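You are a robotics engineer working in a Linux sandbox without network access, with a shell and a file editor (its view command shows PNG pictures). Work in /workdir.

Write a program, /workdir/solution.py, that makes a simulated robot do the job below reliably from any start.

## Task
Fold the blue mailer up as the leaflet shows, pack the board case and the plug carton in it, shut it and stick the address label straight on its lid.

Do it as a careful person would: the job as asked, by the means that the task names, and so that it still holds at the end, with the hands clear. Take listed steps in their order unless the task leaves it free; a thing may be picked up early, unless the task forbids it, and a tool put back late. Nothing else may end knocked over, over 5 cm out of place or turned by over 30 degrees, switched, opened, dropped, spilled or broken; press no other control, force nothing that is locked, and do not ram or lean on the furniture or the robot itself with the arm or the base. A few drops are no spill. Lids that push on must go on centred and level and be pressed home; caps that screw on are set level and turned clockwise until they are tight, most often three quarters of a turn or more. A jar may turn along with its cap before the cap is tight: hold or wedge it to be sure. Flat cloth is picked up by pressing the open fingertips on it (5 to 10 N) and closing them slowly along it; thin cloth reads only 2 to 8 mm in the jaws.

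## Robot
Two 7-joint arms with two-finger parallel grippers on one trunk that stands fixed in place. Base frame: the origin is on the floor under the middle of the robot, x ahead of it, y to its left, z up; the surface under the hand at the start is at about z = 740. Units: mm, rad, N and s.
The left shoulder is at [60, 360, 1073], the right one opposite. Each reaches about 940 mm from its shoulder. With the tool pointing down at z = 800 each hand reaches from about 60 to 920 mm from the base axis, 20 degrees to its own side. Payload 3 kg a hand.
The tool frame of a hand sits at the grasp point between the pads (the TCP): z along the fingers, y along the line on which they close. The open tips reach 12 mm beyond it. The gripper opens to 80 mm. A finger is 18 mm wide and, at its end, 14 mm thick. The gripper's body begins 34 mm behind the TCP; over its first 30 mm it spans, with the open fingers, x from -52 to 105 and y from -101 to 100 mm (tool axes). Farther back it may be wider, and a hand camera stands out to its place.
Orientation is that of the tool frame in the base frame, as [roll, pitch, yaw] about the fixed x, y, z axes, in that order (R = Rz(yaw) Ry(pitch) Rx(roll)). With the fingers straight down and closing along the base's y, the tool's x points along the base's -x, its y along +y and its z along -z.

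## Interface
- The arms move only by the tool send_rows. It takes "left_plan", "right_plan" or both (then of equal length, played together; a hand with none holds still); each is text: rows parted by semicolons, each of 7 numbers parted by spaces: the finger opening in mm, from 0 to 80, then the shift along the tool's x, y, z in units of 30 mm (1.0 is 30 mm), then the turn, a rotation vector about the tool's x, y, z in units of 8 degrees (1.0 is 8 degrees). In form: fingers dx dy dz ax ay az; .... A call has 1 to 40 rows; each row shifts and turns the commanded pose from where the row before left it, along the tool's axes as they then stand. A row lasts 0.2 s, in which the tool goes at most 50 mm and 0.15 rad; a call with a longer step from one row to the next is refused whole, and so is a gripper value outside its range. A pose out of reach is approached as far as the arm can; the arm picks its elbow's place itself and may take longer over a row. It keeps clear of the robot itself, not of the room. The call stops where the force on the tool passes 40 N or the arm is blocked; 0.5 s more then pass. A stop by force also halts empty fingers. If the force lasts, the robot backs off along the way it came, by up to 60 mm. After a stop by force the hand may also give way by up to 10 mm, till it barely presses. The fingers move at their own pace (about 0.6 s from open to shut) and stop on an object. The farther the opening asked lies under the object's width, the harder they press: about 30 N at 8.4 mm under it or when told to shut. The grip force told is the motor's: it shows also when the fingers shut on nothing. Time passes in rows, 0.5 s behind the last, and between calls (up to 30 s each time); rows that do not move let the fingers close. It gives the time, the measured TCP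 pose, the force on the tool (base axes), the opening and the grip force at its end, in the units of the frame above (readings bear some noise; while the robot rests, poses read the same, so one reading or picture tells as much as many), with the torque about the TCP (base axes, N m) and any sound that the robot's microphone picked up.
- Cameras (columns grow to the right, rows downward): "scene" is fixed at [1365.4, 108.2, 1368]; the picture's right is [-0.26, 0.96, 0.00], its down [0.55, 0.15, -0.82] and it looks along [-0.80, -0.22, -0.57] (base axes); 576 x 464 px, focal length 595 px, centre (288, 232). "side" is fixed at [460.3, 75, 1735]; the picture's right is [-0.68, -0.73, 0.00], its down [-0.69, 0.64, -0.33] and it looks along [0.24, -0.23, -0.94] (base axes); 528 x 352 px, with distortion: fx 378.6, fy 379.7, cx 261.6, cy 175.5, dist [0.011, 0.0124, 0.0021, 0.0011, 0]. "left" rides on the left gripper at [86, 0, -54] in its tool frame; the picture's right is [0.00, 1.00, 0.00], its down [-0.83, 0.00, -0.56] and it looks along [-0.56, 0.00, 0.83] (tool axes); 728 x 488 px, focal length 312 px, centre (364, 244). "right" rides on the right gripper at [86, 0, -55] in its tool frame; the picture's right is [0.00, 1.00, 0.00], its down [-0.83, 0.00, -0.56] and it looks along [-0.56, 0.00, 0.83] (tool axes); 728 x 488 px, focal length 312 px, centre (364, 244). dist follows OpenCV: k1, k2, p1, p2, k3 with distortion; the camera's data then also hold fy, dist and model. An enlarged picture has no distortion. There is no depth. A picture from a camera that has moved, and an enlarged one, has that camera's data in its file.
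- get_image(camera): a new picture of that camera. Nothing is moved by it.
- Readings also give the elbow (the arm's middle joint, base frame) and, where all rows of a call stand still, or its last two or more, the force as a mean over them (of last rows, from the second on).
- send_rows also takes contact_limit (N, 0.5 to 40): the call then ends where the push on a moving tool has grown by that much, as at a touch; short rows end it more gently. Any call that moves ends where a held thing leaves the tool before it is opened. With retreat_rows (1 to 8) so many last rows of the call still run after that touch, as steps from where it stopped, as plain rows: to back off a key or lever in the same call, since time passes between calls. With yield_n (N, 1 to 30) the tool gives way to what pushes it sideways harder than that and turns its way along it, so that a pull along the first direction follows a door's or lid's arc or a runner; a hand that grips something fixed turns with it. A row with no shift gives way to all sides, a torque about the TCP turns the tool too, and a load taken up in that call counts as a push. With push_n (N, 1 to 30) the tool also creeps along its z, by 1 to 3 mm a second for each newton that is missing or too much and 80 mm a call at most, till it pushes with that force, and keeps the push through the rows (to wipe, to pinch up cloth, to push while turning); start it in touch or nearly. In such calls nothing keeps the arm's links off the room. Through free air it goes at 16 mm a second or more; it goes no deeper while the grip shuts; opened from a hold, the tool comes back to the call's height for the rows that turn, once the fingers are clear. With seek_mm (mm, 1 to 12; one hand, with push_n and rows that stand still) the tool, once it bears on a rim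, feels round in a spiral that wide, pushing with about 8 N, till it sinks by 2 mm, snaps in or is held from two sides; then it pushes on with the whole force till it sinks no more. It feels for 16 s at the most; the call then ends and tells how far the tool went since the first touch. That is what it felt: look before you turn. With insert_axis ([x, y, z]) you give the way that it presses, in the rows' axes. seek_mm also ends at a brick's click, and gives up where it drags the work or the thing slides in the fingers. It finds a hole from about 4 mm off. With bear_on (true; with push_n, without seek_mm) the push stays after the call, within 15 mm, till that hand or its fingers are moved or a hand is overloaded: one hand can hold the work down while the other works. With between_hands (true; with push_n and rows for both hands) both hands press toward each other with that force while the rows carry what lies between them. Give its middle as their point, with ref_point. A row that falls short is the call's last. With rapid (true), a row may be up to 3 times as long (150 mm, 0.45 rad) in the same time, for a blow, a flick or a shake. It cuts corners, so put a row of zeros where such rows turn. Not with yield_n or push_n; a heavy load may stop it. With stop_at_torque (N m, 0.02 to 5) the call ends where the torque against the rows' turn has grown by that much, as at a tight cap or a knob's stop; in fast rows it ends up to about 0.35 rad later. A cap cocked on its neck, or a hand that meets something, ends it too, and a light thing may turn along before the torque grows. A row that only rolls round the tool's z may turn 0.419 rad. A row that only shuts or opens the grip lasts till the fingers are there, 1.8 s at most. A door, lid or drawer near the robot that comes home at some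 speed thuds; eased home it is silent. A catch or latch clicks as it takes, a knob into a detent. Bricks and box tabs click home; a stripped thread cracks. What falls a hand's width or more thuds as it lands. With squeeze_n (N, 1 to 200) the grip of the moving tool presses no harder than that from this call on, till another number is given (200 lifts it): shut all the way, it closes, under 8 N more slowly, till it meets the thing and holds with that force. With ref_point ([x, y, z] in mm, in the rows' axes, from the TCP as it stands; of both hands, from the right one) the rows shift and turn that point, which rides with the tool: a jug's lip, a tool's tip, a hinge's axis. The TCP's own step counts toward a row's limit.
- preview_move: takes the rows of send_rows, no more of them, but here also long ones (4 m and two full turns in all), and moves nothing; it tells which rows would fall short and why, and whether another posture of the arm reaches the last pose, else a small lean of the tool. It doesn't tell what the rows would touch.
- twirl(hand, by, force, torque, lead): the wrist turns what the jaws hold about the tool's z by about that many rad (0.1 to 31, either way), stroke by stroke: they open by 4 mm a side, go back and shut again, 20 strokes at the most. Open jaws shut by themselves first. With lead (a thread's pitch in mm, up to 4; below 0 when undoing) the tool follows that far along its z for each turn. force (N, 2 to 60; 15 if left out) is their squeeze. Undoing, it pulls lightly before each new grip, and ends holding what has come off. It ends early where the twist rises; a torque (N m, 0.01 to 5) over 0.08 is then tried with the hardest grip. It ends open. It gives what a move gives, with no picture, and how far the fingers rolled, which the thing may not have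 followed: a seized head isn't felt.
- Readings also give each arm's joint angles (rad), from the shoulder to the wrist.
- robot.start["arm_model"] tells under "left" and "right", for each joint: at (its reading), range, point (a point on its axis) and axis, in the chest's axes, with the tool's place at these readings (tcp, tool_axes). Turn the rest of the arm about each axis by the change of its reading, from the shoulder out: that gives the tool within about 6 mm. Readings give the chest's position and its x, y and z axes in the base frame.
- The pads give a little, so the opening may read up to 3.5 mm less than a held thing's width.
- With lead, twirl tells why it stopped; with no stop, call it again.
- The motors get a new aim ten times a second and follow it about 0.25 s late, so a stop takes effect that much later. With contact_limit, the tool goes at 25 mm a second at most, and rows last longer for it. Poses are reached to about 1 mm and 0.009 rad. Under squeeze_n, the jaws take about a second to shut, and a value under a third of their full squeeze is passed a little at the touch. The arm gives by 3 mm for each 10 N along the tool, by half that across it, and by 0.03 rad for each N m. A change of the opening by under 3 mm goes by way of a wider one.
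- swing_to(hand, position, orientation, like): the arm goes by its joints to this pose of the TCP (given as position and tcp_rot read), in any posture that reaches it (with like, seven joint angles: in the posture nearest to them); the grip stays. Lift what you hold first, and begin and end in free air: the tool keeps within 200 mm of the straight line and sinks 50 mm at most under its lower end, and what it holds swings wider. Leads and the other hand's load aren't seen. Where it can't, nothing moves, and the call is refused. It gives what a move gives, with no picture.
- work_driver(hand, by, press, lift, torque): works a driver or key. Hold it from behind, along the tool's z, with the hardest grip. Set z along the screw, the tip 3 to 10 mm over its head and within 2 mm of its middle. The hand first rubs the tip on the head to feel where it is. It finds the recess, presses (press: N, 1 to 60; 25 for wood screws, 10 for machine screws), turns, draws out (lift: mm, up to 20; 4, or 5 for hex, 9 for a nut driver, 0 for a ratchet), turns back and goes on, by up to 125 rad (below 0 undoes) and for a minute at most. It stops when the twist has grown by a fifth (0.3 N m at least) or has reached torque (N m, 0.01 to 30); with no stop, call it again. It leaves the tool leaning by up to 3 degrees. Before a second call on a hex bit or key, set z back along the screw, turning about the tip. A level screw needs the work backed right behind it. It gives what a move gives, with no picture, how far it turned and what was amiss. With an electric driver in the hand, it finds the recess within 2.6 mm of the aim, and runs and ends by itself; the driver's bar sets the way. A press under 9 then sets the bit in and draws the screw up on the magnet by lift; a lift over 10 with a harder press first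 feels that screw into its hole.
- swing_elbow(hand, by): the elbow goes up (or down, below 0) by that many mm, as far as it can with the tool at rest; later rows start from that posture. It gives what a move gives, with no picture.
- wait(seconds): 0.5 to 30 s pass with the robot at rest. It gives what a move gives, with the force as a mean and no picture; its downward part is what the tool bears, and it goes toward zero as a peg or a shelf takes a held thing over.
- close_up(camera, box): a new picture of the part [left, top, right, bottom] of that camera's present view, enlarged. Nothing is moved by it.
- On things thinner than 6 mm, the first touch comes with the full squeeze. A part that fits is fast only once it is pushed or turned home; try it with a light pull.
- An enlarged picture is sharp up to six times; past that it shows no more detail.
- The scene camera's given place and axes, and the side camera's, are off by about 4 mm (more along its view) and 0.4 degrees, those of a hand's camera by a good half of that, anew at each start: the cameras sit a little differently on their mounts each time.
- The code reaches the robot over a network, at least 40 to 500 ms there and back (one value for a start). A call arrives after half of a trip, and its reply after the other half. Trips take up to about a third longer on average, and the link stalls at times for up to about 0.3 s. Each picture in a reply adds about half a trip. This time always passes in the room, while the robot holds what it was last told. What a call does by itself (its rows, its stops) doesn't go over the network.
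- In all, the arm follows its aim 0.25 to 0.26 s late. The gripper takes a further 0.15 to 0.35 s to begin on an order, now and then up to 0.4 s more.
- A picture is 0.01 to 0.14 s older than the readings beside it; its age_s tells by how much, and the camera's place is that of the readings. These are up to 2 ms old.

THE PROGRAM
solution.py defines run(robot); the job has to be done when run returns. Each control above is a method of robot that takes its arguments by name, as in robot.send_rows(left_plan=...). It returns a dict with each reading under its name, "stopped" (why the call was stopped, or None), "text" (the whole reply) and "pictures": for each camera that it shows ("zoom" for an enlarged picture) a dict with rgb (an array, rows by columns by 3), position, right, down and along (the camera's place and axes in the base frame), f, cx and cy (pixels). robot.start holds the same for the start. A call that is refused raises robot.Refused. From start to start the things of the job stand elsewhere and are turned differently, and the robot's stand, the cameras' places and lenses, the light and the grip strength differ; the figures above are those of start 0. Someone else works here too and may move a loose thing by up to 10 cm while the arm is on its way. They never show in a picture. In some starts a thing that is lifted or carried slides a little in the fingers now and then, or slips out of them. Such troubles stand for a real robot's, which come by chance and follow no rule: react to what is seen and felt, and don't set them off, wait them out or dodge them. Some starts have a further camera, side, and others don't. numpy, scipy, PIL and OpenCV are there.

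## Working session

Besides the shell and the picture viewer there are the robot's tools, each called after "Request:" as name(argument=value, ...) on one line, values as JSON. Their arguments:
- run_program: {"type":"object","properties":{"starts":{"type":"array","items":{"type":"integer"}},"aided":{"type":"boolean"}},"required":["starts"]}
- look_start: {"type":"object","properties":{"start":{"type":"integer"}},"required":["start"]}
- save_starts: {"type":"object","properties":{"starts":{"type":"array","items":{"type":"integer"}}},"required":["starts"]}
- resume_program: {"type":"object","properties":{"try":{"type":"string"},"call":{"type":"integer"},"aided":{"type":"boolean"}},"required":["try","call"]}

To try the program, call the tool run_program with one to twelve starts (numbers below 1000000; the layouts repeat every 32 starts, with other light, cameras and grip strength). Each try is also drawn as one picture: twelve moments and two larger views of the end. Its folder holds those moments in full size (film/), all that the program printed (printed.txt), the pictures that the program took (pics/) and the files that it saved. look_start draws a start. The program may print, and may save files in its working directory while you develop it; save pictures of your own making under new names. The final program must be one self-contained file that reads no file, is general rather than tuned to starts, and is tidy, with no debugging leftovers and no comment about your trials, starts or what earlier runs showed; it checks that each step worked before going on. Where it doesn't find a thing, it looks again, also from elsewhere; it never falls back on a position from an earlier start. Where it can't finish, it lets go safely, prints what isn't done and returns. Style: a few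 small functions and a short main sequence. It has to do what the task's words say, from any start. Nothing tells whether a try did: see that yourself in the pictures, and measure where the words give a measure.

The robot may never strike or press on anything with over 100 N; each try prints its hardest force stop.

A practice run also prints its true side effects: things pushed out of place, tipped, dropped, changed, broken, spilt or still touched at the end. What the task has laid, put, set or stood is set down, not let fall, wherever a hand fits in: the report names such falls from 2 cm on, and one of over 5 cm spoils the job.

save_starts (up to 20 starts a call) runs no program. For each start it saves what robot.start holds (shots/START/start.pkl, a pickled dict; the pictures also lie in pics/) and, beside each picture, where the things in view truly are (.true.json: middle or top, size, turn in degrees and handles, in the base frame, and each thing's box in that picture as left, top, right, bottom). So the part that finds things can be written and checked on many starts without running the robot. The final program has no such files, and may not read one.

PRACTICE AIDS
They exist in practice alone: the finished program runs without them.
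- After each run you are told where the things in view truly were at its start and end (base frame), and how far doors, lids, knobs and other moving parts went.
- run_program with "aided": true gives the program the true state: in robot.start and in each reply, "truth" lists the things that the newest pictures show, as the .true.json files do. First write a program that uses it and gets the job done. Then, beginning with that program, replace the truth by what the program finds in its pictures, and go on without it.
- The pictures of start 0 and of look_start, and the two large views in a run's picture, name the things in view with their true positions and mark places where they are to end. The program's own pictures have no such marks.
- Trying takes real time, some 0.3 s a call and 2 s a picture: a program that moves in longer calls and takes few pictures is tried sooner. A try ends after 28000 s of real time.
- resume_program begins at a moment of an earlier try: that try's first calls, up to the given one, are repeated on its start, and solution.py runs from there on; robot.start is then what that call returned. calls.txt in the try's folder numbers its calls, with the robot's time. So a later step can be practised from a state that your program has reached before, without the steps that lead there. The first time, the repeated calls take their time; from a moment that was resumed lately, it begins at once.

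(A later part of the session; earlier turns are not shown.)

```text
truly, at the start (base frame, mm): blue mailer middle [644.0, 23.0, 741.0], turned -179.0 degrees; board case middle [871.0, -253.0, 748.0], turned -155.0 degrees; blue mailer inside top [644.0, 19.0, 743.0], turned -179.0 degrees; plug carton middle [886.0, -96.0, 748.0], turned 28.0 degrees; address label middle [410.0, -192.0, 815.0], turned -177.0 degrees; leaflet middle [695.0, -433.0, 873.0], turned 180.0 degrees; label feeder middle [413.0, -233.0, 777.0], turned -177.0 degrees; blue mailer tuck flap middle [648.0, -229.0, 741.0], turned to -0.0 degrees (shut 90.0, open 0.0); blue mailer front wall middle [642.0, 108.0, 741.0], turned to -0.0 degrees (shut 90.0, open 0.0); blue mailer right front ear middle [527.0, 105.0, 741.0], turned to -0.0 degrees (shut 90.0, open 0.0); blue mailer left front ear middle [757.0, 109.0, 741.0], turned to -0.0 degrees (shut 90.0, open 0.0); blue mailer right lid wing middle [543.0, -151.0, 741.0], turned to 0.0 degrees (shut 90.0, open 0.0); blue mailer right outer wall middle [521.0, 20.0, 741.0], turned to -0.0 degrees (shut 90.0, open 0.0); blue mailer lid middle [647.0, -148.0, 741.0], turned to -0.0 degrees (shut 90.0, open 0.0); blue mailer left outer wall middle [767.0, 25.0, 741.0], turned to -0.0 degrees (shut 90.0, open 0.0); blue mailer right wall top middle [488.0, 20.0, 741.0], turned to 0.0 degrees (shut 90.0, open 0.0)
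truly, at the end (base frame, mm): blue mailer middle [617.0, 5.0, 741.0], turned -90.0 degrees; board case middle [618.0, -25.0, 751.0], turned -179.0 degrees; blue mailer inside top [621.0, 5.0, 743.0], turned -90.0 degrees; plug carton middle [618.0, 44.0, 751.0], turned 1.0 degrees; address label middle [621.0, -17.0, 800.0], turned -89.0 degrees; blue mailer left wall top middle [617.0, 96.0, 801.0], turned to 90.3 degrees (shut 90.0, open 0.0); blue mailer left outer wall middle [617.0, 99.0, 771.0], turned to 89.5 degrees (shut 90.0, open 0.0); blue mailer left front ear middle [586.0, 95.0, 769.0], turned to 89.5 degrees (shut 90.0, open 0.0); blue mailer left inner wall middle [617.0, 92.0, 771.0], turned to 89.0 degrees (shut 90.0, open 0.0); blue mailer left lid wing middle [624.0, 83.0, 777.0], turned to 102.9 degrees (shut 90.0, open 0.0); blue mailer left back ear middle [651.0, 96.0, 772.0], turned to 89.4 degrees (shut 90.0, open 0.0); blue mailer right wall top middle [618.0, -85.0, 800.0], turned to 91.0 degrees (shut 90.0, open 0.0); blue mailer right outer wall middle [618.0, -88.0, 771.0], turned to 89.5 degrees (shut 90.0, open 0.0); blue mailer right back ear middle [653.0, -85.0, 772.0], turned to 89.4 degrees (shut 90.0, open 0.0); blue mailer right inner wall middle [618.0, -81.0, 771.0], turned to 88.3 degrees (shut 90.0, open 0.0); blue mailer right lid wing middle [626.0, -72.0, 777.0], turned to 102.9 degrees (shut 90.0, open 0.0)
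truly, parts that move: blue mailer tuck flap turns from 90 (shut) to 0 (open) degrees: -0 at the start, -0 to 115.7 on the way, 80.7 at the end; blue mailer front wall turns from 90 (shut) to 0 (open) degrees: -0 at the start, -0 to 145.2 on the way, 91.1 at the end; blue mailer right front ear turns from 90 (shut) to 0 (open) degrees: -0 at the start, -24.8 to 164.2 on the way, 89.5 at the end; blue mailer left front ear turns from 90 (shut) to 0 (open) degrees: -0 at the start, -24.8 to 160.4 on the way, 89.5 at the end; blue mailer right lid wing turns from 90 (shut) to 0 (open) degrees: 0 at the start, -1.9 to 172 on the way, 102.9 at the end; blue mailer right outer wall turns from 90 (shut) to 0 (open) degrees: -0 at the start, -0 to 90.4 on the way, 89.5 at the end; blue mailer lid turns from 90 (shut) to 0 (open) degrees: -0 at the start, -5.4 to 98.1 on the way, 98.1 at the end; blue mailer left outer wall turns from 90 (shut) to 0 (open) degrees: -0 at the start, -0 to 90.4 on the way, 89.5 at the end
The mailer is packed, shut and labelled.

start 54: the program ran to its end; ended at 1120 s after 495 calls; force stops 1, the hardest at 40 N; side effects: none; picture: runs/064_start54/film.png
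truly, at the start (base frame, mm): blue mailer middle [602.0, 15.0, 741.0], turned -161.0 degrees; board case middle [851.0, -154.0, 748.0], turned -67.0 degrees; blue mailer inside top [603.0, 11.0, 743.0], turned -161.0 degrees; plug carton middle [844.0, -37.0, 748.0], turned -61.0 degrees; address label middle [360.0, -209.0, 815.0], turned -174.0 degrees; leaflet middle [645.0, -433.0, 873.0], turned 180.0 degrees; blue mailer right lid wing middle [561.0, -181.0, 741.0], turned to 0.0 degrees (shut 90.0, open 0.0); label feeder middle [365.0, -250.0, 777.0], turned -174.0 degrees; blue mailer tuck flap middle [685.0, -222.0, 741.0], turned to -0.0 degrees (shut 90.0, open 0.0); blue mailer lid middle [658.0, -146.0, 741.0], turned to -0.0 degrees (shut 90.0, open 0.0); blue mailer right back ear middle [521.0, -103.0, 741.0], turned to 0.0 degrees (shut 90.0, open 0.0); blue mailer front wall middle [574.0, 96.0, 741.0], turned to 0.0 degrees (shut 90.0, open 0.0); blue mailer left front ear middle [682.0, 133.0, 741.0], turned to -0.0 degrees (shut 90.0, open 0.0); blue mailer back wall middle [630.0, -66.0, 741.0], turned to -0.0 degrees (shut 90.0, open 0.0); blue mailer right front ear middle [466.0, 57.0, 741.0], turned to -0.0 degrees (shut 90.0, open 0.0); blue mailer left outer wall middle [718.0, 56.0, 741.0], turned to -0.0 degrees (shut 90.0, open 0.0)
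truly, at the end (base frame, mm): blue mailer middle [563.0, 5.0, 741.0], turned -89.0 degrees; board case middle [564.0, -31.0, 751.0], turned 2.0 degrees; blue mailer inside top [567.0, 5.0, 743.0], turned -89.0 degrees; plug carton middle [562.0, 42.0, 751.0], turned -179.0 degrees; address label middle [567.0, -17.0, 800.0], turned -90.0 degrees; blue mailer left wall top middle [561.0, 95.0, 800.0], turned to 90.9 degrees (shut 90.0, open 0.0); blue mailer left outer wall middle [561.0, 98.0, 771.0], turned to 89.5 degrees (shut 90.0, open 0.0); blue mailer left front ear middle [530.0, 95.0, 769.0], turned to 89.5 degrees (shut 90.0, open 0.0); blue mailer left inner wall middle [562.0, 91.0, 771.0], turned to 88.4 degrees (shut 90.0, open 0.0); blue mailer left lid wing middle [568.0, 82.0, 777.0], turned to 102.9 degrees (shut 90.0, open 0.0); blue mailer left back ear middle [596.0, 95.0, 772.0], turned to 89.5 degrees (shut 90.0, open 0.0); blue mailer right wall top middle [564.0, -85.0, 801.0], turned to 88.1 degrees (shut 90.0, open 0.0); blue mailer right outer wall middle [564.0, -89.0, 771.0], turned to 89.5 degrees (shut 90.0, open 0.0); blue mailer right back ear middle [598.0, -85.0, 772.0], turned to 89.5 degrees (shut 90.0, open 0.0); blue mailer right inner wall middle [564.0, -82.0, 772.0], turned to 91.2 degrees (shut 90.0, open 0.0); blue mailer right lid wing middle [570.0, -72.0, 777.0], turned to 102.9 degrees (shut 90.0, open 0.0)
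truly, parts that move: blue mailer right lid wing turns from 90 (shut) to 0 (open) degrees: 0 at the start, -1.9 to 172 on the way, 102.9 at the end; blue mailer tuck flap turns from 90 (shut) to 0 (open) degrees: -0 at the start, -0 to 115 on the way, 81.6 at the end; blue mailer lid turns from 90 (shut) to 0 (open) degrees: -0 at the start, -5.4 to 97.4 on the way, 97.3 at the end; blue mailer right back ear turns from 90 (shut) to 0 (open) degrees: 0 at the start, -72.7 to 150.4 on the way, 89.5 at the end; blue mailer front wall turns from 90 (shut) to 0 (open) degrees: 0 at the start, -0.1 to 145.9 on the way, 91.1 at the end; blue mailer left front ear turns from 90 (shut) to 0 (open) degrees: -0 at the start, -26.8 to 162.1 on the way, 89.5 at the end; blue mailer back wall turns from 90 (shut) to 0 (open) degrees: -0 at the start, -0 to 160.5 on the way, 85 at the end; blue mailer right front ear turns from 90 (shut) to 0 (open) degrees: -0 at the start, -26.8 to 163.1 on the way, 89.5 at the end
The mailer is packed, shut and labelled.

start 55: the program ran to its end; ended at 954 s after 479 calls; force stops 0; side effects: none; picture: runs/064_start55/film.png
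truly, at the start (base frame, mm): blue mailer middle [572.0, 20.0, 741.0], turned -168.0 degrees; board case middle [789.0, -197.0, 748.0], turned -142.0 degrees; blue mailer inside top [573.0, 17.0, 743.0], turned -168.0 degrees; plug carton middle [836.0, -56.0, 748.0], turned -175.0 degrees; address label middle [358.0, -206.0, 815.0], turned -171.0 degrees; leaflet middle [662.0, -431.0, 873.0], turned -180.0 degrees; blue mailer tuck flap middle [622.0, -226.0, 741.0], turned to -0.0 degrees (shut 90.0, open 0.0); label feeder middle [365.0, -247.0, 777.0], turned -171.0 degrees; blue mailer right lid wing middle [505.0, -168.0, 741.0], turned to 0.0 degrees (shut 90.0, open 0.0); blue mailer front wall middle [555.0, 104.0, 741.0], turned to 0.0 degrees (shut 90.0, open 0.0); blue mailer lid middle [606.0, -147.0, 741.0], turned to -0.0 degrees (shut 90.0, open 0.0); blue mailer left front ear middle [668.0, 126.0, 741.0], turned to -0.0 degrees (shut 90.0, open 0.0); blue mailer right front ear middle [442.0, 80.0, 741.0], turned to -0.0 degrees (shut 90.0, open 0.0); blue mailer left lid wing middle [708.0, -127.0, 741.0], turned to 0.0 degrees (shut 90.0, open 0.0); blue mailer right back ear middle [476.0, -85.0, 741.0], turned to 0.0 degrees (shut 90.0, open 0.0); blue mailer left outer wall middle [692.0, 45.0, 741.0], turned to -0.0 degrees (shut 90.0, open 0.0)
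truly, at the end (base frame, mm): blue mailer middle [563.0, 3.0, 741.0], turned -90.0 degrees; board case middle [569.0, -31.0, 751.0], turned -179.0 degrees; blue mailer inside top [567.0, 3.0, 743.0], turned -90.0 degrees; plug carton middle [568.0, 41.0, 751.0], turned -180.0 degrees; address label middle [565.0, -20.0, 799.0], turned -89.0 degrees; blue mailer left wall top middle [562.0, 93.0, 801.0], turned to 88.7 degrees (shut 90.0, open 0.0); blue mailer left outer wall middle [562.0, 97.0, 771.0], turned to 89.5 degrees (shut 90.0, open 0.0); blue mailer left front ear middle [531.0, 93.0, 769.0], turned to 89.5 degrees (shut 90.0, open 0.0); blue mailer left inner wall middle [562.0, 90.0, 772.0], turned to 90.6 degrees (shut 90.0, open 0.0); blue mailer left lid wing middle [570.0, 80.0, 777.0], turned to 103.0 degrees (shut 90.0, open 0.0); blue mailer left back ear middle [597.0, 94.0, 772.0], turned to 89.4 degrees (shut 90.0, open 0.0); blue mailer right wall top middle [564.0, -87.0, 800.0], turned to 91.8 degrees (shut 90.0, open 0.0); blue mailer right outer wall middle [564.0, -90.0, 771.0], turned to 89.5 degrees (shut 90.0, open 0.0); blue mailer right back ear middle [598.0, -87.0, 772.0], turned to 89.4 degrees (shut 90.0, open 0.0); blue mailer right inner wall middle [564.0, -83.0, 771.0], turned to 87.5 degrees (shut 90.0, open 0.0); blue mailer right lid wing middle [571.0, -74.0, 777.0], turned to 102.9 degrees (shut 90.0, open 0.0)
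truly, parts that move: blue mailer tuck flap turns from 90 (shut) to 0 (open) degrees: -0 at the start, -0 to 114.5 on the way, 80.8 at the end; blue mailer right lid wing turns from 90 (shut) to 0 (open) degrees: 0 at the start, -2 to 172 on the way, 102.9 at the end; blue mailer front wall turns from 90 (shut) to 0 (open) degrees: 0 at the start, 0 to 145.5 on the way, 91.1 at the end; blue mailer lid turns from 90 (shut) to 0 (open) degrees: -0 at the start, -5.6 to 98.1 on the way, 98 at the end; blue mailer left front ear turns from 90 (shut) to 0 (open) degrees: -0 at the start, -25.6 to 157.8 on the way, 89.5 at the end; blue mailer right front ear turns from 90 (shut) to 0 (open) degrees: -0 at the start, -25.6 to 159.9 on the way, 89.5 at the end; blue mailer left lid wing turns from 90 (shut) to 0 (open) degrees: 0 at the start, 0 to 172 on the way, 103 at the end; blue mailer right back ear turns from 90 (shut) to 0 (open) degrees: 0 at the start, -74 to 150.5 on the way, 89.4 at the end
The mailer is packed, shut and labelled.

start 58: the program ran to its end; ended at 543 s after 245 calls; force stops 6, the hardest at 50 N; side effects: none; picture: runs/064_start58/film.png
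truly, at the start (base frame, mm): blue mailer middle [540.0, -54.0, 741.0], turned -170.0 degrees; board case middle [828.0, -178.0, 748.0], turned -173.0 degrees; blue mailer inside top [540.0, -58.0, 743.0], turned -170.0 degrees; plug carton middle [820.0, 63.0, 748.0], turned -157.0 degrees; address label middle [356.0, -197.0, 815.0], turned -175.0 degrees; leaflet middle [645.0, -433.0, 873.0], turned 180.0 degrees; blue mailer left front ear middle [639.0, 49.0, 741.0], turned to -0.0 degrees (shut 90.0, open 0.0); blue mailer tuck flap middle [581.0, -302.0, 741.0], turned to -0.0 degrees (shut 90.0, open 0.0); blue mailer front wall middle [525.0, 31.0, 741.0], turned to 0.0 degrees (shut 90.0, open 0.0); blue mailer lid middle [568.0, -222.0, 741.0], turned to -0.0 degrees (shut 90.0, open 0.0); blue mailer left outer wall middle [661.0, -33.0, 741.0], turned to -0.0 degrees (shut 90.0, open 0.0); blue mailer right lid wing middle [466.0, -240.0, 741.0], turned to 0.0 degrees (shut 90.0, open 0.0); blue mailer left wall top middle [693.0, -28.0, 741.0], turned to 0.0 degrees (shut 90.0, open 0.0); blue mailer left lid wing middle [670.0, -205.0, 741.0], turned to 0.0 degrees (shut 90.0, open 0.0); blue mailer right front ear middle [412.0, 11.0, 741.0], turned to -0.0 degrees (shut 90.0, open 0.0); blue mailer left inner wall middle [725.0, -23.0, 741.0], turned to 0.0 degrees (shut 90.0, open 0.0)
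truly, at the end (base frame, mm): blue mailer middle [544.0, 8.0, 741.0], turned 91.0 degrees; board case middle [828.0, -178.0, 748.0], turned -173.0 degrees; blue mailer inside top [540.0, 8.0, 743.0], turned 91.0 degrees; plug carton middle [820.0, 63.0, 748.0], turned -157.0 degrees; address label middle [356.0, -197.0, 815.0], turned -175.0 degrees; blue mailer left wall top middle [546.0, -83.0, 801.0], turned to 85.2 degrees (shut 90.0, open 0.0); blue mailer right inner wall middle [542.0, 126.0, 808.0], turned to 2.0 degrees (shut 90.0, open 0.0); blue mailer left front ear middle [578.0, -82.0, 770.0], turned to 89.5 degrees (shut 90.0, open 0.0); blue mailer left outer wall middle [546.0, -86.0, 771.0], turned to 89.6 degrees (shut 90.0, open 0.0); blue mailer left inner wall middle [546.0, -79.0, 772.0], turned to 94.1 degrees (shut 90.0, open 0.0); blue mailer right front ear middle [574.0, 99.0, 770.0], turned to 88.7 degrees (shut 90.0, open 0.0); blue mailer right lid wing middle [488.0, 110.0, 856.0], turned to -1.1 degrees (shut 90.0, open 0.0); blue mailer right wall top middle [542.0, 145.0, 782.0], turned to 84.9 degrees (shut 90.0, open 0.0); blue mailer left lid wing middle [492.0, -97.0, 856.0], turned to -0.1 degrees (shut 90.0, open 0.0); blue mailer right outer wall middle [542.0, 124.0, 760.0], turned to 39.0 degrees (shut 90.0, open 0.0); blue mailer left back ear middle [515.0, -83.0, 769.0], turned to 89.5 degrees (shut 90.0, open 0.0)
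truly, parts that move: blue mailer left front ear turns from 90 (shut) to 0 (open) degrees: -0 at the start, -24 to 161.6 on the way, 89.5 at the end; blue mailer tuck flap turns from 90 (shut) to 0 (open) degrees: -0 at the start, -0 to 1.1 on the way, 0.7 at the end; blue mailer front wall turns from 90 (shut) to 0 (open) degrees: 0 at the start, 0 to 144.9 on the way, 90.2 at the end; blue mailer lid turns from 90 (shut) to 0 (open) degrees: -0 at the start, -5.5 to 7.6 on the way, 0.1 at the end; blue mailer left outer wall turns from 90 (shut) to 0 (open) degrees: -0 at the start, -0.1 to 90.5 on the way, 89.6 at the end; blue mailer right lid wing turns from 90 (shut) to 0 (open) degrees: 0 at the start, -1.7 to 0.1 on the way, -1.1 at the end; blue mailer left wall top turns from 90 (shut) to 0 (open) degrees: 0 at the start, 0 to 99 on the way, 85.2 at the end; blue mailer left lid wing turns from 90 (shut) to 0 (open) degrees: 0 at the start, -0.1 to 0 on the way, -0.1 at the end
Trouble in rolling the other side wall: the tabs have not clicked home
Trouble in rolling the other side wall: an arm is held up: stopped in row 4 (left hand): the force on the tool passed its limit at 46 N (the readings are from after the stop); the commanded pose is now the measured one
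Trouble in rolling the other side wall: an arm is held up: stopped in row 3 (left hand): the force on the tool passed its limit at 41 N (the readings are from after the stop); the commanded pose is now the measured one
Not done: rolling the other side wall, turning the box round, packing the board case, packing the plug carton, turning the wings in, shutting the lid, sticking the label on
```

```bash
cd /workdir; ./lg 52 'SEE|STEP|PRINT' 170 | sed -n '5,12p'; ./lc 52 33 62 140 | grep -v "SEE\|STEP\|PRINT" | head -26
```

```text
STEP 1 fold_front() call 16 t18 table [388.3 120.3] 0
SEE mailer True cpu1 (628,-55,-16) err(0,0,0.1) q[0.74] front=-1 back=-0 lid=1 flap=-1 || 
SEE mailer True cpu5 (628,-57,-17) err(-0,1,0.1) q[0.54, 0.29] front=69 back=1 lid=-2 flap=-0 || B=9 F=85 L=-2 efl=-8 efr=-8
PRINT Trouble in raising the front wall: the front wall has sprung back
SEE mailer True cpu4 (628,-58,-17) err(-0,0,0.2) q[0.54, 0.54] front=69 back=1 lid=-2 flap=-0 side+=1 side-=4 || B=9 F=85 L=-2 efl=-8 efr=-8
STEP 1 fold_front() call 63 t134 table [388.3 120.3] 0
SEE mailer False cpu4 (628,-58,-17) err(-0,0,0.2) q[0.27, 0.27] front=69 back=1 lid=-2 flap=-0 side+=1 side-=4 || B=9 F=85 L=-2 efl=-8 efr=-8
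PRINT Trouble in raising the front wall: the mailer is not to be seen
#33 lift_edge<crease_back t52 L[54 129 2] g0 f[0 0 0 ] fr[-3 1 15] 
#34 nudge<lift_edge t54 L[54 127 1 ] g0 f[-0 1 1] fr[-2 0 16] 
#35 nudge<lift_edge t55 L[54 126 0] g0 f[-2 5 3] fr[-2 2 16] 
#36 nudge<lift_edge t56 L[54 125 0] g0 f[-3 7 3] fr[-2 1 16] M[628,-56,745]/-16/4 
#37 nudge<lift_edge t57 L[54 125 0] g0 f[0 7 1] fr[-2 1 15] 
#38 lift_edge<crease_back t63 L[53 -32 152] g0 f[-0 4 -1 ] fr[-3 -1 16] B=82 F=9 Or=2 Tl=-2 M[615,-104,798]/-17/83 
#39 crease_back t65 L[55 150 62] g0 f[-0 -0 0] fr[-3 1 16] B=35 F=1 M[626,-66,775]/-16/36 
#40 raise_front t68 L[57 102 40] g0 f[-0 -0 -0] R[-5 8 57] g70 f[0 -0 1 ] M[625,-66,775]/-16/35 
#41 raise_front t72 L[52 105 29] g0 f[0 1 -5] R[-3 12 15] g70 f[0 -1 12] B=12 F=22 M[628,-57,751]/-17/10 
#42 press<raise_front t74 fl[0 1 -5] R[-3 14 5] g70 f[-4 -1 15] B=3 F=45 M[628,-56,741]/-17/0 
#43 bear<press t75 fl[0 1 -4] R[-3 14 5] g70 f[-2 -0 16] 
#44 raise_front t80 L[51 105 29] g0 f[0 0 0] fr[-3 0 17] 
#45 raise_front t82 R[-5 -30 12] g70 f[0 -0 -0] B=10 F=43 L=-2 M[628,-58,749]/-17/8 
#46 press<raise_front t84 R[-4 -31 4] g70 f[-5 -1 16] B=2 F=45 M[628,-57,741]/-17/0 
#47 bear<press t86 R[-4 -31 4] g70 f[-3 -0 18] 
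#48 bear<press t87 R[-4 -31 4] g70 f[-0 -0 19] 
#49 raise_front t93 L[55 31 21] g0 f[-9 9 17] fr[0 -1 19] F=142 Or=0 Tl=0 efl=-15 efr=-15 
#50 raise_front t94 L[55 31 21] g0 f[-7 6 15] fr[0 -1 20] efl=-17 efr=-17 
#51 raise_front wait efl=-20 efr=-20
#52 raise_front t117 L[53 127 90] g0 f[0 -0 0 ] fr[0 -2 20] F=86 efl=-8 efr=-8 
#53 raise_front t120 R[-0 -202 256] g70 f[0 0 -0] B=9 M[628,-58,749]/-17/8 
#57 back_off t127 L[714 53 90 ] g12 f[-0 0 0] 
#58 back_off t130 L[725 71 123 ] g80 f[1 0 -0] 
#59 back_off t132 R[571 -249 257] g80 f[1 1 -0] 
#60 back_off t134 R[571 -249 257] g80 f[0 -0 -0] 
```

```bash
cd /workdir; n=$(./lg 58 'STEP 6' | head -1 | awk '{print $5}'); ./lg 58 'SEE|STEP' 330 | awk '/STEP 5/,/STEP 6/' | sed 's/.*err/err/' | cut -c1-260; ./lc 58 $n $((n+24)) 150 | grep -v "SEE\|STEP" | sed 's/M\[[^ ]*//'
```

```text
STEP 5 turn_ears_in(-1,) call 146 t333 
err(-0,0,0.8) q[0.58, 0.58] front=87 back=85 lid=1 flap=1 frontE+=90 backE+=90 side+=89 backE-=-42 || B=86 F=91 Il=94 Ol=90 Or=1 T=1 Tl=85 ebl=90 ebr=-43 efl=90 efr=-11 wr=-1
err(-1,1,0.4) q[0.59, 0.59] front=87 back=90 lid=3 flap=1 frontE+=90 backE+=90 side+=89 frontE-=90 backE-=163 || B=91 F=90 Il=94 Ol=90 T=1 Tl=85 ebl=90 ebr=88 efl=90 efr=163 wr=-1
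STEP 6 roll_side(-1,) call 174 t405 
#175 raise_side t412 R[-59 57 48] g3 f[-0 -0 -1 ]  efr=95 
#176 raise_side t415 L[233 6 20] g0 f[0 -0 0]  
#177 raise_side t417 L[217 5 23] g0 f[2 0 0] fr[-3 0 -1]  
#178 raise_side t418 L[208 5 24 ] g0 f[2 0 0] R[-53 56 39] g3 f[-4 -0 2] Ir=11 Or=15 Tr=12  
#179 raise_side t422 L[171 5 66] g0 f[2 -0 1] fr[-2 0 3] Ir=13 Or=40 Tr=14  
#180 raise_side t426 L[105 5 85] g0 f[1 -0 -1] fr[-2 1 3] Ir=4 Or=88 Tr=6  
#181 raise_side t428 L[98 3 77] g70 f[-0 -0 2] fr[-3 1 3] Ir=13 Or=90 Tr=47  ebr=90 
#182 raise_side t430 L[85 2 58] g70 f[-0 0 2] fr[-2 0 4] Ir=10 Tr=82 
#183 straddle t432 L[87 6 49] g70 f[0 0 1] fr[-2 0 4] Tr=98 
#184 straddle t433 L[76 6 47] g46 f[0 -0 2] fr[0 0 3] Ir=17 
#185 straddle t435 L[79 5 40 ] g38 f[-2 -0 0] fr[1 1 5] Ir=35  
#186 straddle t437 L[82 6 35] g28 f[-1 -0 2] fr[-1 0 3] Ir=50 
#187 lock_side t438 L[84 6 32] g25 f[1 0 1] fr[0 0 5] Ir=58 efr=93 
#188 lock_side t440 L[85 6 33] g21 f[2 -0 2] fr[-2 1 5] Ir=72 Tr=90  ebr=92 
#189 lock_side t442 L[86 6 34] g15 f[1 -0 4] fr[-1 0 5] Ir=93 Tr=76  ebr=90 
#190 lock_side t443 L[88 6 34] g12 f[-1 0 4] fr[0 0 5] Ir=102 Tr=72 efr=90 
#191 lock_side t445 L[87 6 34] g12 f[-2 -1 5] fr[0 2 5] Ir=107 Tr=70 
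#192 lock_side t447 L[90 6 34] g9 f[-2 -1 3] fr[0 2 5] Ir=110  
#193 lock_side t449 L[90 7 34] g9 f[-0 -0 5 ] fr[0 1 5] 
#194 lock_side t451 L[90 7 33] g10 f[-1 0 2] fr[-1 1 4] Ir=106 Tr=74  
#195 lock_side t453 L[89 6 34] g11 f[-5 0 3] fr[2 1 4] Ir=118 Tr=62  
#196 lock_side t456 L[90 5 33] g9 f[1 -1 5] fr[1 0 6] Ir=109 Tr=71  
#197 lock_side t460 L[85 5 72] g0 f[1 0 0] fr[0 -1 6] Tr=69  
#198 lock_side t462 L[86 6 67] g0 f[0 -2 5 ] fr[0 0 5]  
```

```bash
cd /workdir; cat mk; wc -l dev/*.py; cat dev/core.py
```

```text
#!/bin/bash
# mk: final program; mk dbg [extra]: with logging
cd /workdir; cat dev/core.py dev/eyes.py dev/job.py dev/steps.py > solution.py
if [ -n "$1" ]; then cat dev/dbg.py dev/wrap.py >> solution.py; fi
if [ -n "$2" ]; then cat dev/$2.py >> solution.py; fi
python3 -m py_compile solution.py
    17 dev/c1.py
     9 dev/c10.py
    18 dev/c11.py
     4 dev/c12.py
    12 dev/c13.py
    13 dev/c14.py
    12 dev/c15.py
     8 dev/c16.py
    15 dev/c17.py
     6 dev/c2.py
    25 dev/c3.py
    19 dev/c4.py
     9 dev/c5.py
    14 dev/c6.py
    12 dev/c7.py
     8 dev/c8.py
    61 dev/c9.py
    33 dev/clear.py
   222 dev/core.py
    71 dev/dbg.py
    14 dev/e1.py
    21 dev/e2.py
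    21 dev/e3.py
    31 dev/e4.py
    20 dev/e5.py
    73 dev/e6.py
    32 dev/e7.py
    19 dev/ecommon.py
     5 dev/ed.py
   116 dev/emu.py
   293 dev/eyes.py
    34 dev/ik.py
   370 dev/job.py
   271 dev/job_v1.py
   328 dev/job_v2.py
    29 dev/lay.py
   101 dev/lib0.py
    17 dev/looks.py
    59 dev/model.py
     8 dev/mont.py
   377 dev/steps.py
    19 dev/summ.py
    12 dev/t1.py
     8 dev/t2.py
    17 dev/v.py
    36 dev/vt.py
    15 dev/vt2.py
    20 dev/vt3.py
    17 dev/vt4.py
    14 dev/vt5.py
    12 dev/vt6.py
    19 dev/vt7.py
    43 dev/wrap.py
  3059 total
import contextlib
import itertools
import re

import cv2
import numpy as np
from scipy.optimize import least_squares
from scipy.spatial.transform import Rotation

HANDS = ('left', 'right')
SHOULDER = {'left': np.array([60., 360, 1073]), 'right': np.array([60., -360, 1073])}
TABLE = 740.0
TIP = 12.0          # the fingertips reach this far beyond the TCP
FINGER = 14.0       # thickness of a finger
ROWS = 24           # rows sent in one call
UP = np.array([0., 0, 1])
GIVE = np.array([.2, .2, .3])      # mm that an arm gives for each newton


class Trouble(Exception):
    """A step did not work."""


def need(condition, trouble):
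    if not condition:
        raise Trouble(trouble)


def vec(*a):
    return np.array(a, float)


def sin(a):
    return np.sin(np.radians(a))


def cos(a):
    return np.cos(np.radians(a))


def wrap(a, period=360):
    return (a + period / 2) % period - period / 2


def bearing(v):
    return np.degrees(np.arctan2(v[1], v[0]))


def rot(axis, a):
    return Rotation.from_euler(axis, a, degrees=True).as_matrix()


def tool(heading, lean=0, side=0):
    """Fingers down, camera toward heading; the top leans toward the camera and to its right."""
    return rot('z', heading) @ rot('y', lean) @ rot('x', side) @ np.diag([1., -1, -1])


def split(hand, p, R):
    """Heading (in the wrist's range, so that it can be interpolated) and tilt of a tool pose."""
    axis = np.cross([0, 0, 1], -R[:, 2])
    tilt = axis / (np.linalg.norm(axis) + 1e-12) * np.arctan2(np.linalg.norm(axis), -R[2, 2])
    x = Rotation.from_rotvec(-tilt).apply(R[:, 0])
    low = bearing(SHOULDER[hand] - p + 220 * R[:, 2]) % 360 - (225 if hand == 'left' else 135)
    return (bearing(x) - low) % 360 + low, tilt


class Frame:
    """A frame on the table. With side -1 its x is mirrored, so that one routine serves both ends of the box."""

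    def __init__(self, origin, yaw, side=1):
        self.o, self.yaw, self.side = vec(*origin), yaw, side
        self.R = rot('z', yaw) * vec(side, 1, 1)

    def mirrored(self, side):
        return Frame(self.o, self.yaw, side)

    def at(self, x, y, yaw):
        return Frame(self.out((x, y, 0)), self.yaw + yaw)

    def near(self, other, distance, angle):
        return np.linalg.norm(self.o - other.o) < distance and abs(wrap(self.yaw - other.yaw)) < angle

    def tool_out(self, R):
        return self.R @ R * vec(1, self.side, 1)

    def tool_into(self, R):
        return self.R.T @ R * vec(1, self.side, 1)

    def out(self, p):
        return self.o + np.asarray(p, float) @ self.R.T

    def into(self, p):
        return (np.asarray(p, float) - self.o) @ self.R


class Arms:
    """Both arms. A pose is (point midway between the fingertips, orientation, opening) in self.frame."""

    def __init__(self, robot):
        self.robot = robot
        self.frame = Frame((0, 0, 0), 0)
        self.now = robot.start if 'left_position' in robot.start else robot.wait(seconds=0.5)
        self.aim = {h: (*self.measured(h), self.now[h + '_grip_width']) for h in HANDS}
        self.off = {h: np.zeros(3) for h in HANDS}      # how far a free hand came to rest beside its aim
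        self.clicks = 0

    def measured(self, hand):
        R = Rotation.from_euler('xyz', self.now[hand + '_tcp_rot']).as_matrix()
        return vec(*self.now[hand + '_position']) + TIP * R[:, 2], R

    def tip(self, hand):
        return self.frame.into(self.measured(hand)[0])

    def goal(self, hand):
        return self.frame.into(self.aim[hand][0])

    def facing(self, hand):
        return self.frame.tool_into(self.aim[hand][1])

    def force(self, hand):
        return vec(*self.now[hand + '_wrist_force']) @ self.frame.R

    def width(self, hand):
        return self.now[hand + '_grip_width']

    def grips(self, hand, thickness):
        return abs(self.width(hand) - thickness) < 1.5 + .2 * thickness

    def absolute(self, hand, way):
        """The way's poses in the base frame; what a pose leaves out stays as it was."""
        poses = [self.aim[hand]]
        for p, R, g in ((*w, None, None, None)[:3] for w in way):
            p0, R0, g0 = poses[-1]
            poses.append((p0 if p is None else self.frame.out(p), R0 if R is None else self.frame.tool_out(R),
                          g0 if g is None else g))
        return poses[1:]

    def steps(self, hand, way, step, turn):
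        out = []
        for (p0, R0, _), (p, R, g) in zip([self.aim[hand]] + way, way):
            (h0, t0), (h1, t1) = split(hand, p0, R0), split(hand, p, R)
            swing = abs(h1 - h0) + np.degrees(np.linalg.norm(t1 - t0))
            n = int(max(np.linalg.norm(p - p0) / step, swing / turn)) + 1
            for k in np.arange(1, n + 1) / n:
                Q = Rotation.from_rotvec(t0 + k * (t1 - t0)).as_matrix() @ tool(h0 + k * (h1 - h0))
                out.append((p0 + k * (p - p0), Q, g))
        return out

    def plan(self, hand, poses):
        rows, start = [], (self.aim[hand][0] + self.off[hand], *self.aim[hand][1:])
        for (p0, R0, _), (p, R, g) in zip([start] + poses, poses):
            shift = R0.T @ (p - TIP * R[:, 2] - p0 + TIP * R0[:, 2]) / 30
            turn = Rotation.from_matrix(R0.T @ R).as_rotvec(degrees=True) / 8
            rows.append(' '.join(f'{x:.5f}' for x in (np.clip(g, 0, 80), *shift, *turn)))
        return ';'.join(rows)

    def arrive(self, hand, poses):
        self.aim[hand] = poses[-1]
        error = self.measured(hand)[0] - poses[-1][0]
        at_rest = len(poses) > 3 and np.allclose(poses[-4][0], poses[-1][0]) and np.linalg.norm(self.force(hand)) < 1.6
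        self.off[hand] = .7 * error * (at_rest and 1.2 < np.linalg.norm(error) < 9)

    def play(self, ways, step, turn, retries, options):
        poses = {h: self.steps(h, way, step, turn) for h, way in ways.items()}
        n = max(map(len, poses.values()))
        poses = {h: (p + p[-1:] * n)[:n] for h, p in poses.items()}
        for i in range(0, n, ROWS):
            idle = {h: [self.aim[h]] * 3 for h in HANDS if h not in ways}
            rows = {h + '_plan': self.plan(h, p[i:i + ROWS]) for h, p in poses.items()}
            self.now = self.robot.send_rows(**rows, **options)
            self.clicks += self.now['text'].count('click')
            for h, p in poses.items():
                self.arrive(h, p[i:i + ROWS])
            stopped = self.now['stopped']
            short = [h for h in HANDS if stopped or h + ' hand out of reach' in self.now['text']]
            for h in short:
                self.aim[h], self.off[h] = (*self.measured(h), self.aim[h][2]), np.zeros(3)
            row = i + ROWS
            if short and not stopped:
                retries -= .7
                need(retries >= 0, 'a place is out of reach')
            if stopped:
                for h, way in idle.items():
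                    if np.linalg.norm(way[0][0] - self.aim[h][0]) > 1.5:
                        self.play({h: way}, 4, turn, retries - 1, {})
                if 'contact_limit' in options and 'limit at 40' not in stopped:
                    return True
                retries -= .3 if 'left the tool' in stopped else 1
                need(retries >= 0, 'an arm is held up: ' + stopped)
                row, step = i + int((re.findall(r'row (\d+)', stopped) or [1])[0]) - 1, min(step, 10)
            for h in ways:
                self.raise_elbow(h)
            if short and row < n:
                return self.play({h: p[row:] + p[-1:] for h, p in poses.items()}, step, turn, retries, options)
        return False

    def raise_elbow(self, hand):
        """Turning the tool makes the elbow wander sideways; a free hand's elbow is brought back up."""
        p, R = self.aim[hand][:2]
        across = np.cross(p - 222 * R[:, 2] - SHOULDER[hand], UP)
        aside = (self.now[hand + '_elbow'] - SHOULDER[hand]) @ across / np.linalg.norm(across)
        if abs(aside) > 70 and np.linalg.norm(self.force(hand)) < 5 and not 1.5 < self.width(hand) < 13:
            self.now = self.robot.swing_elbow(hand=hand, by=200)
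            for h in HANDS if self.now['stopped'] else ():
                self.off[h] = self.measured(h)[0] - self.aim[h][0]

    def move(self, ways, step=40, turn=8, retries=2, **options):
        """Takes each hand through its list of poses; tells whether a touch ended the move.
        A stop by force slackens both arms, so the idle hand takes up its hold again before the move goes on."""
        return self.play({h: self.absolute(h, way) for h, way in ways.items()}, step, turn, retries, options)

    def go(self, hand, *way, **options):
        return self.move({hand: way}, **options)

    def bear(self, hand, force, axes=(1, 1, 1), tries=4, tolerance=2.0):
        """Shifts the hand's aim until it feels that force along the given axes."""
        for _ in range(tries):
            excess = (self.force(hand) - force) * axes
            if np.linalg.norm(excess) < tolerance:
                return True
            self.go(hand, (self.goal(hand) + excess * GIVE,), (), ())
        return False
```

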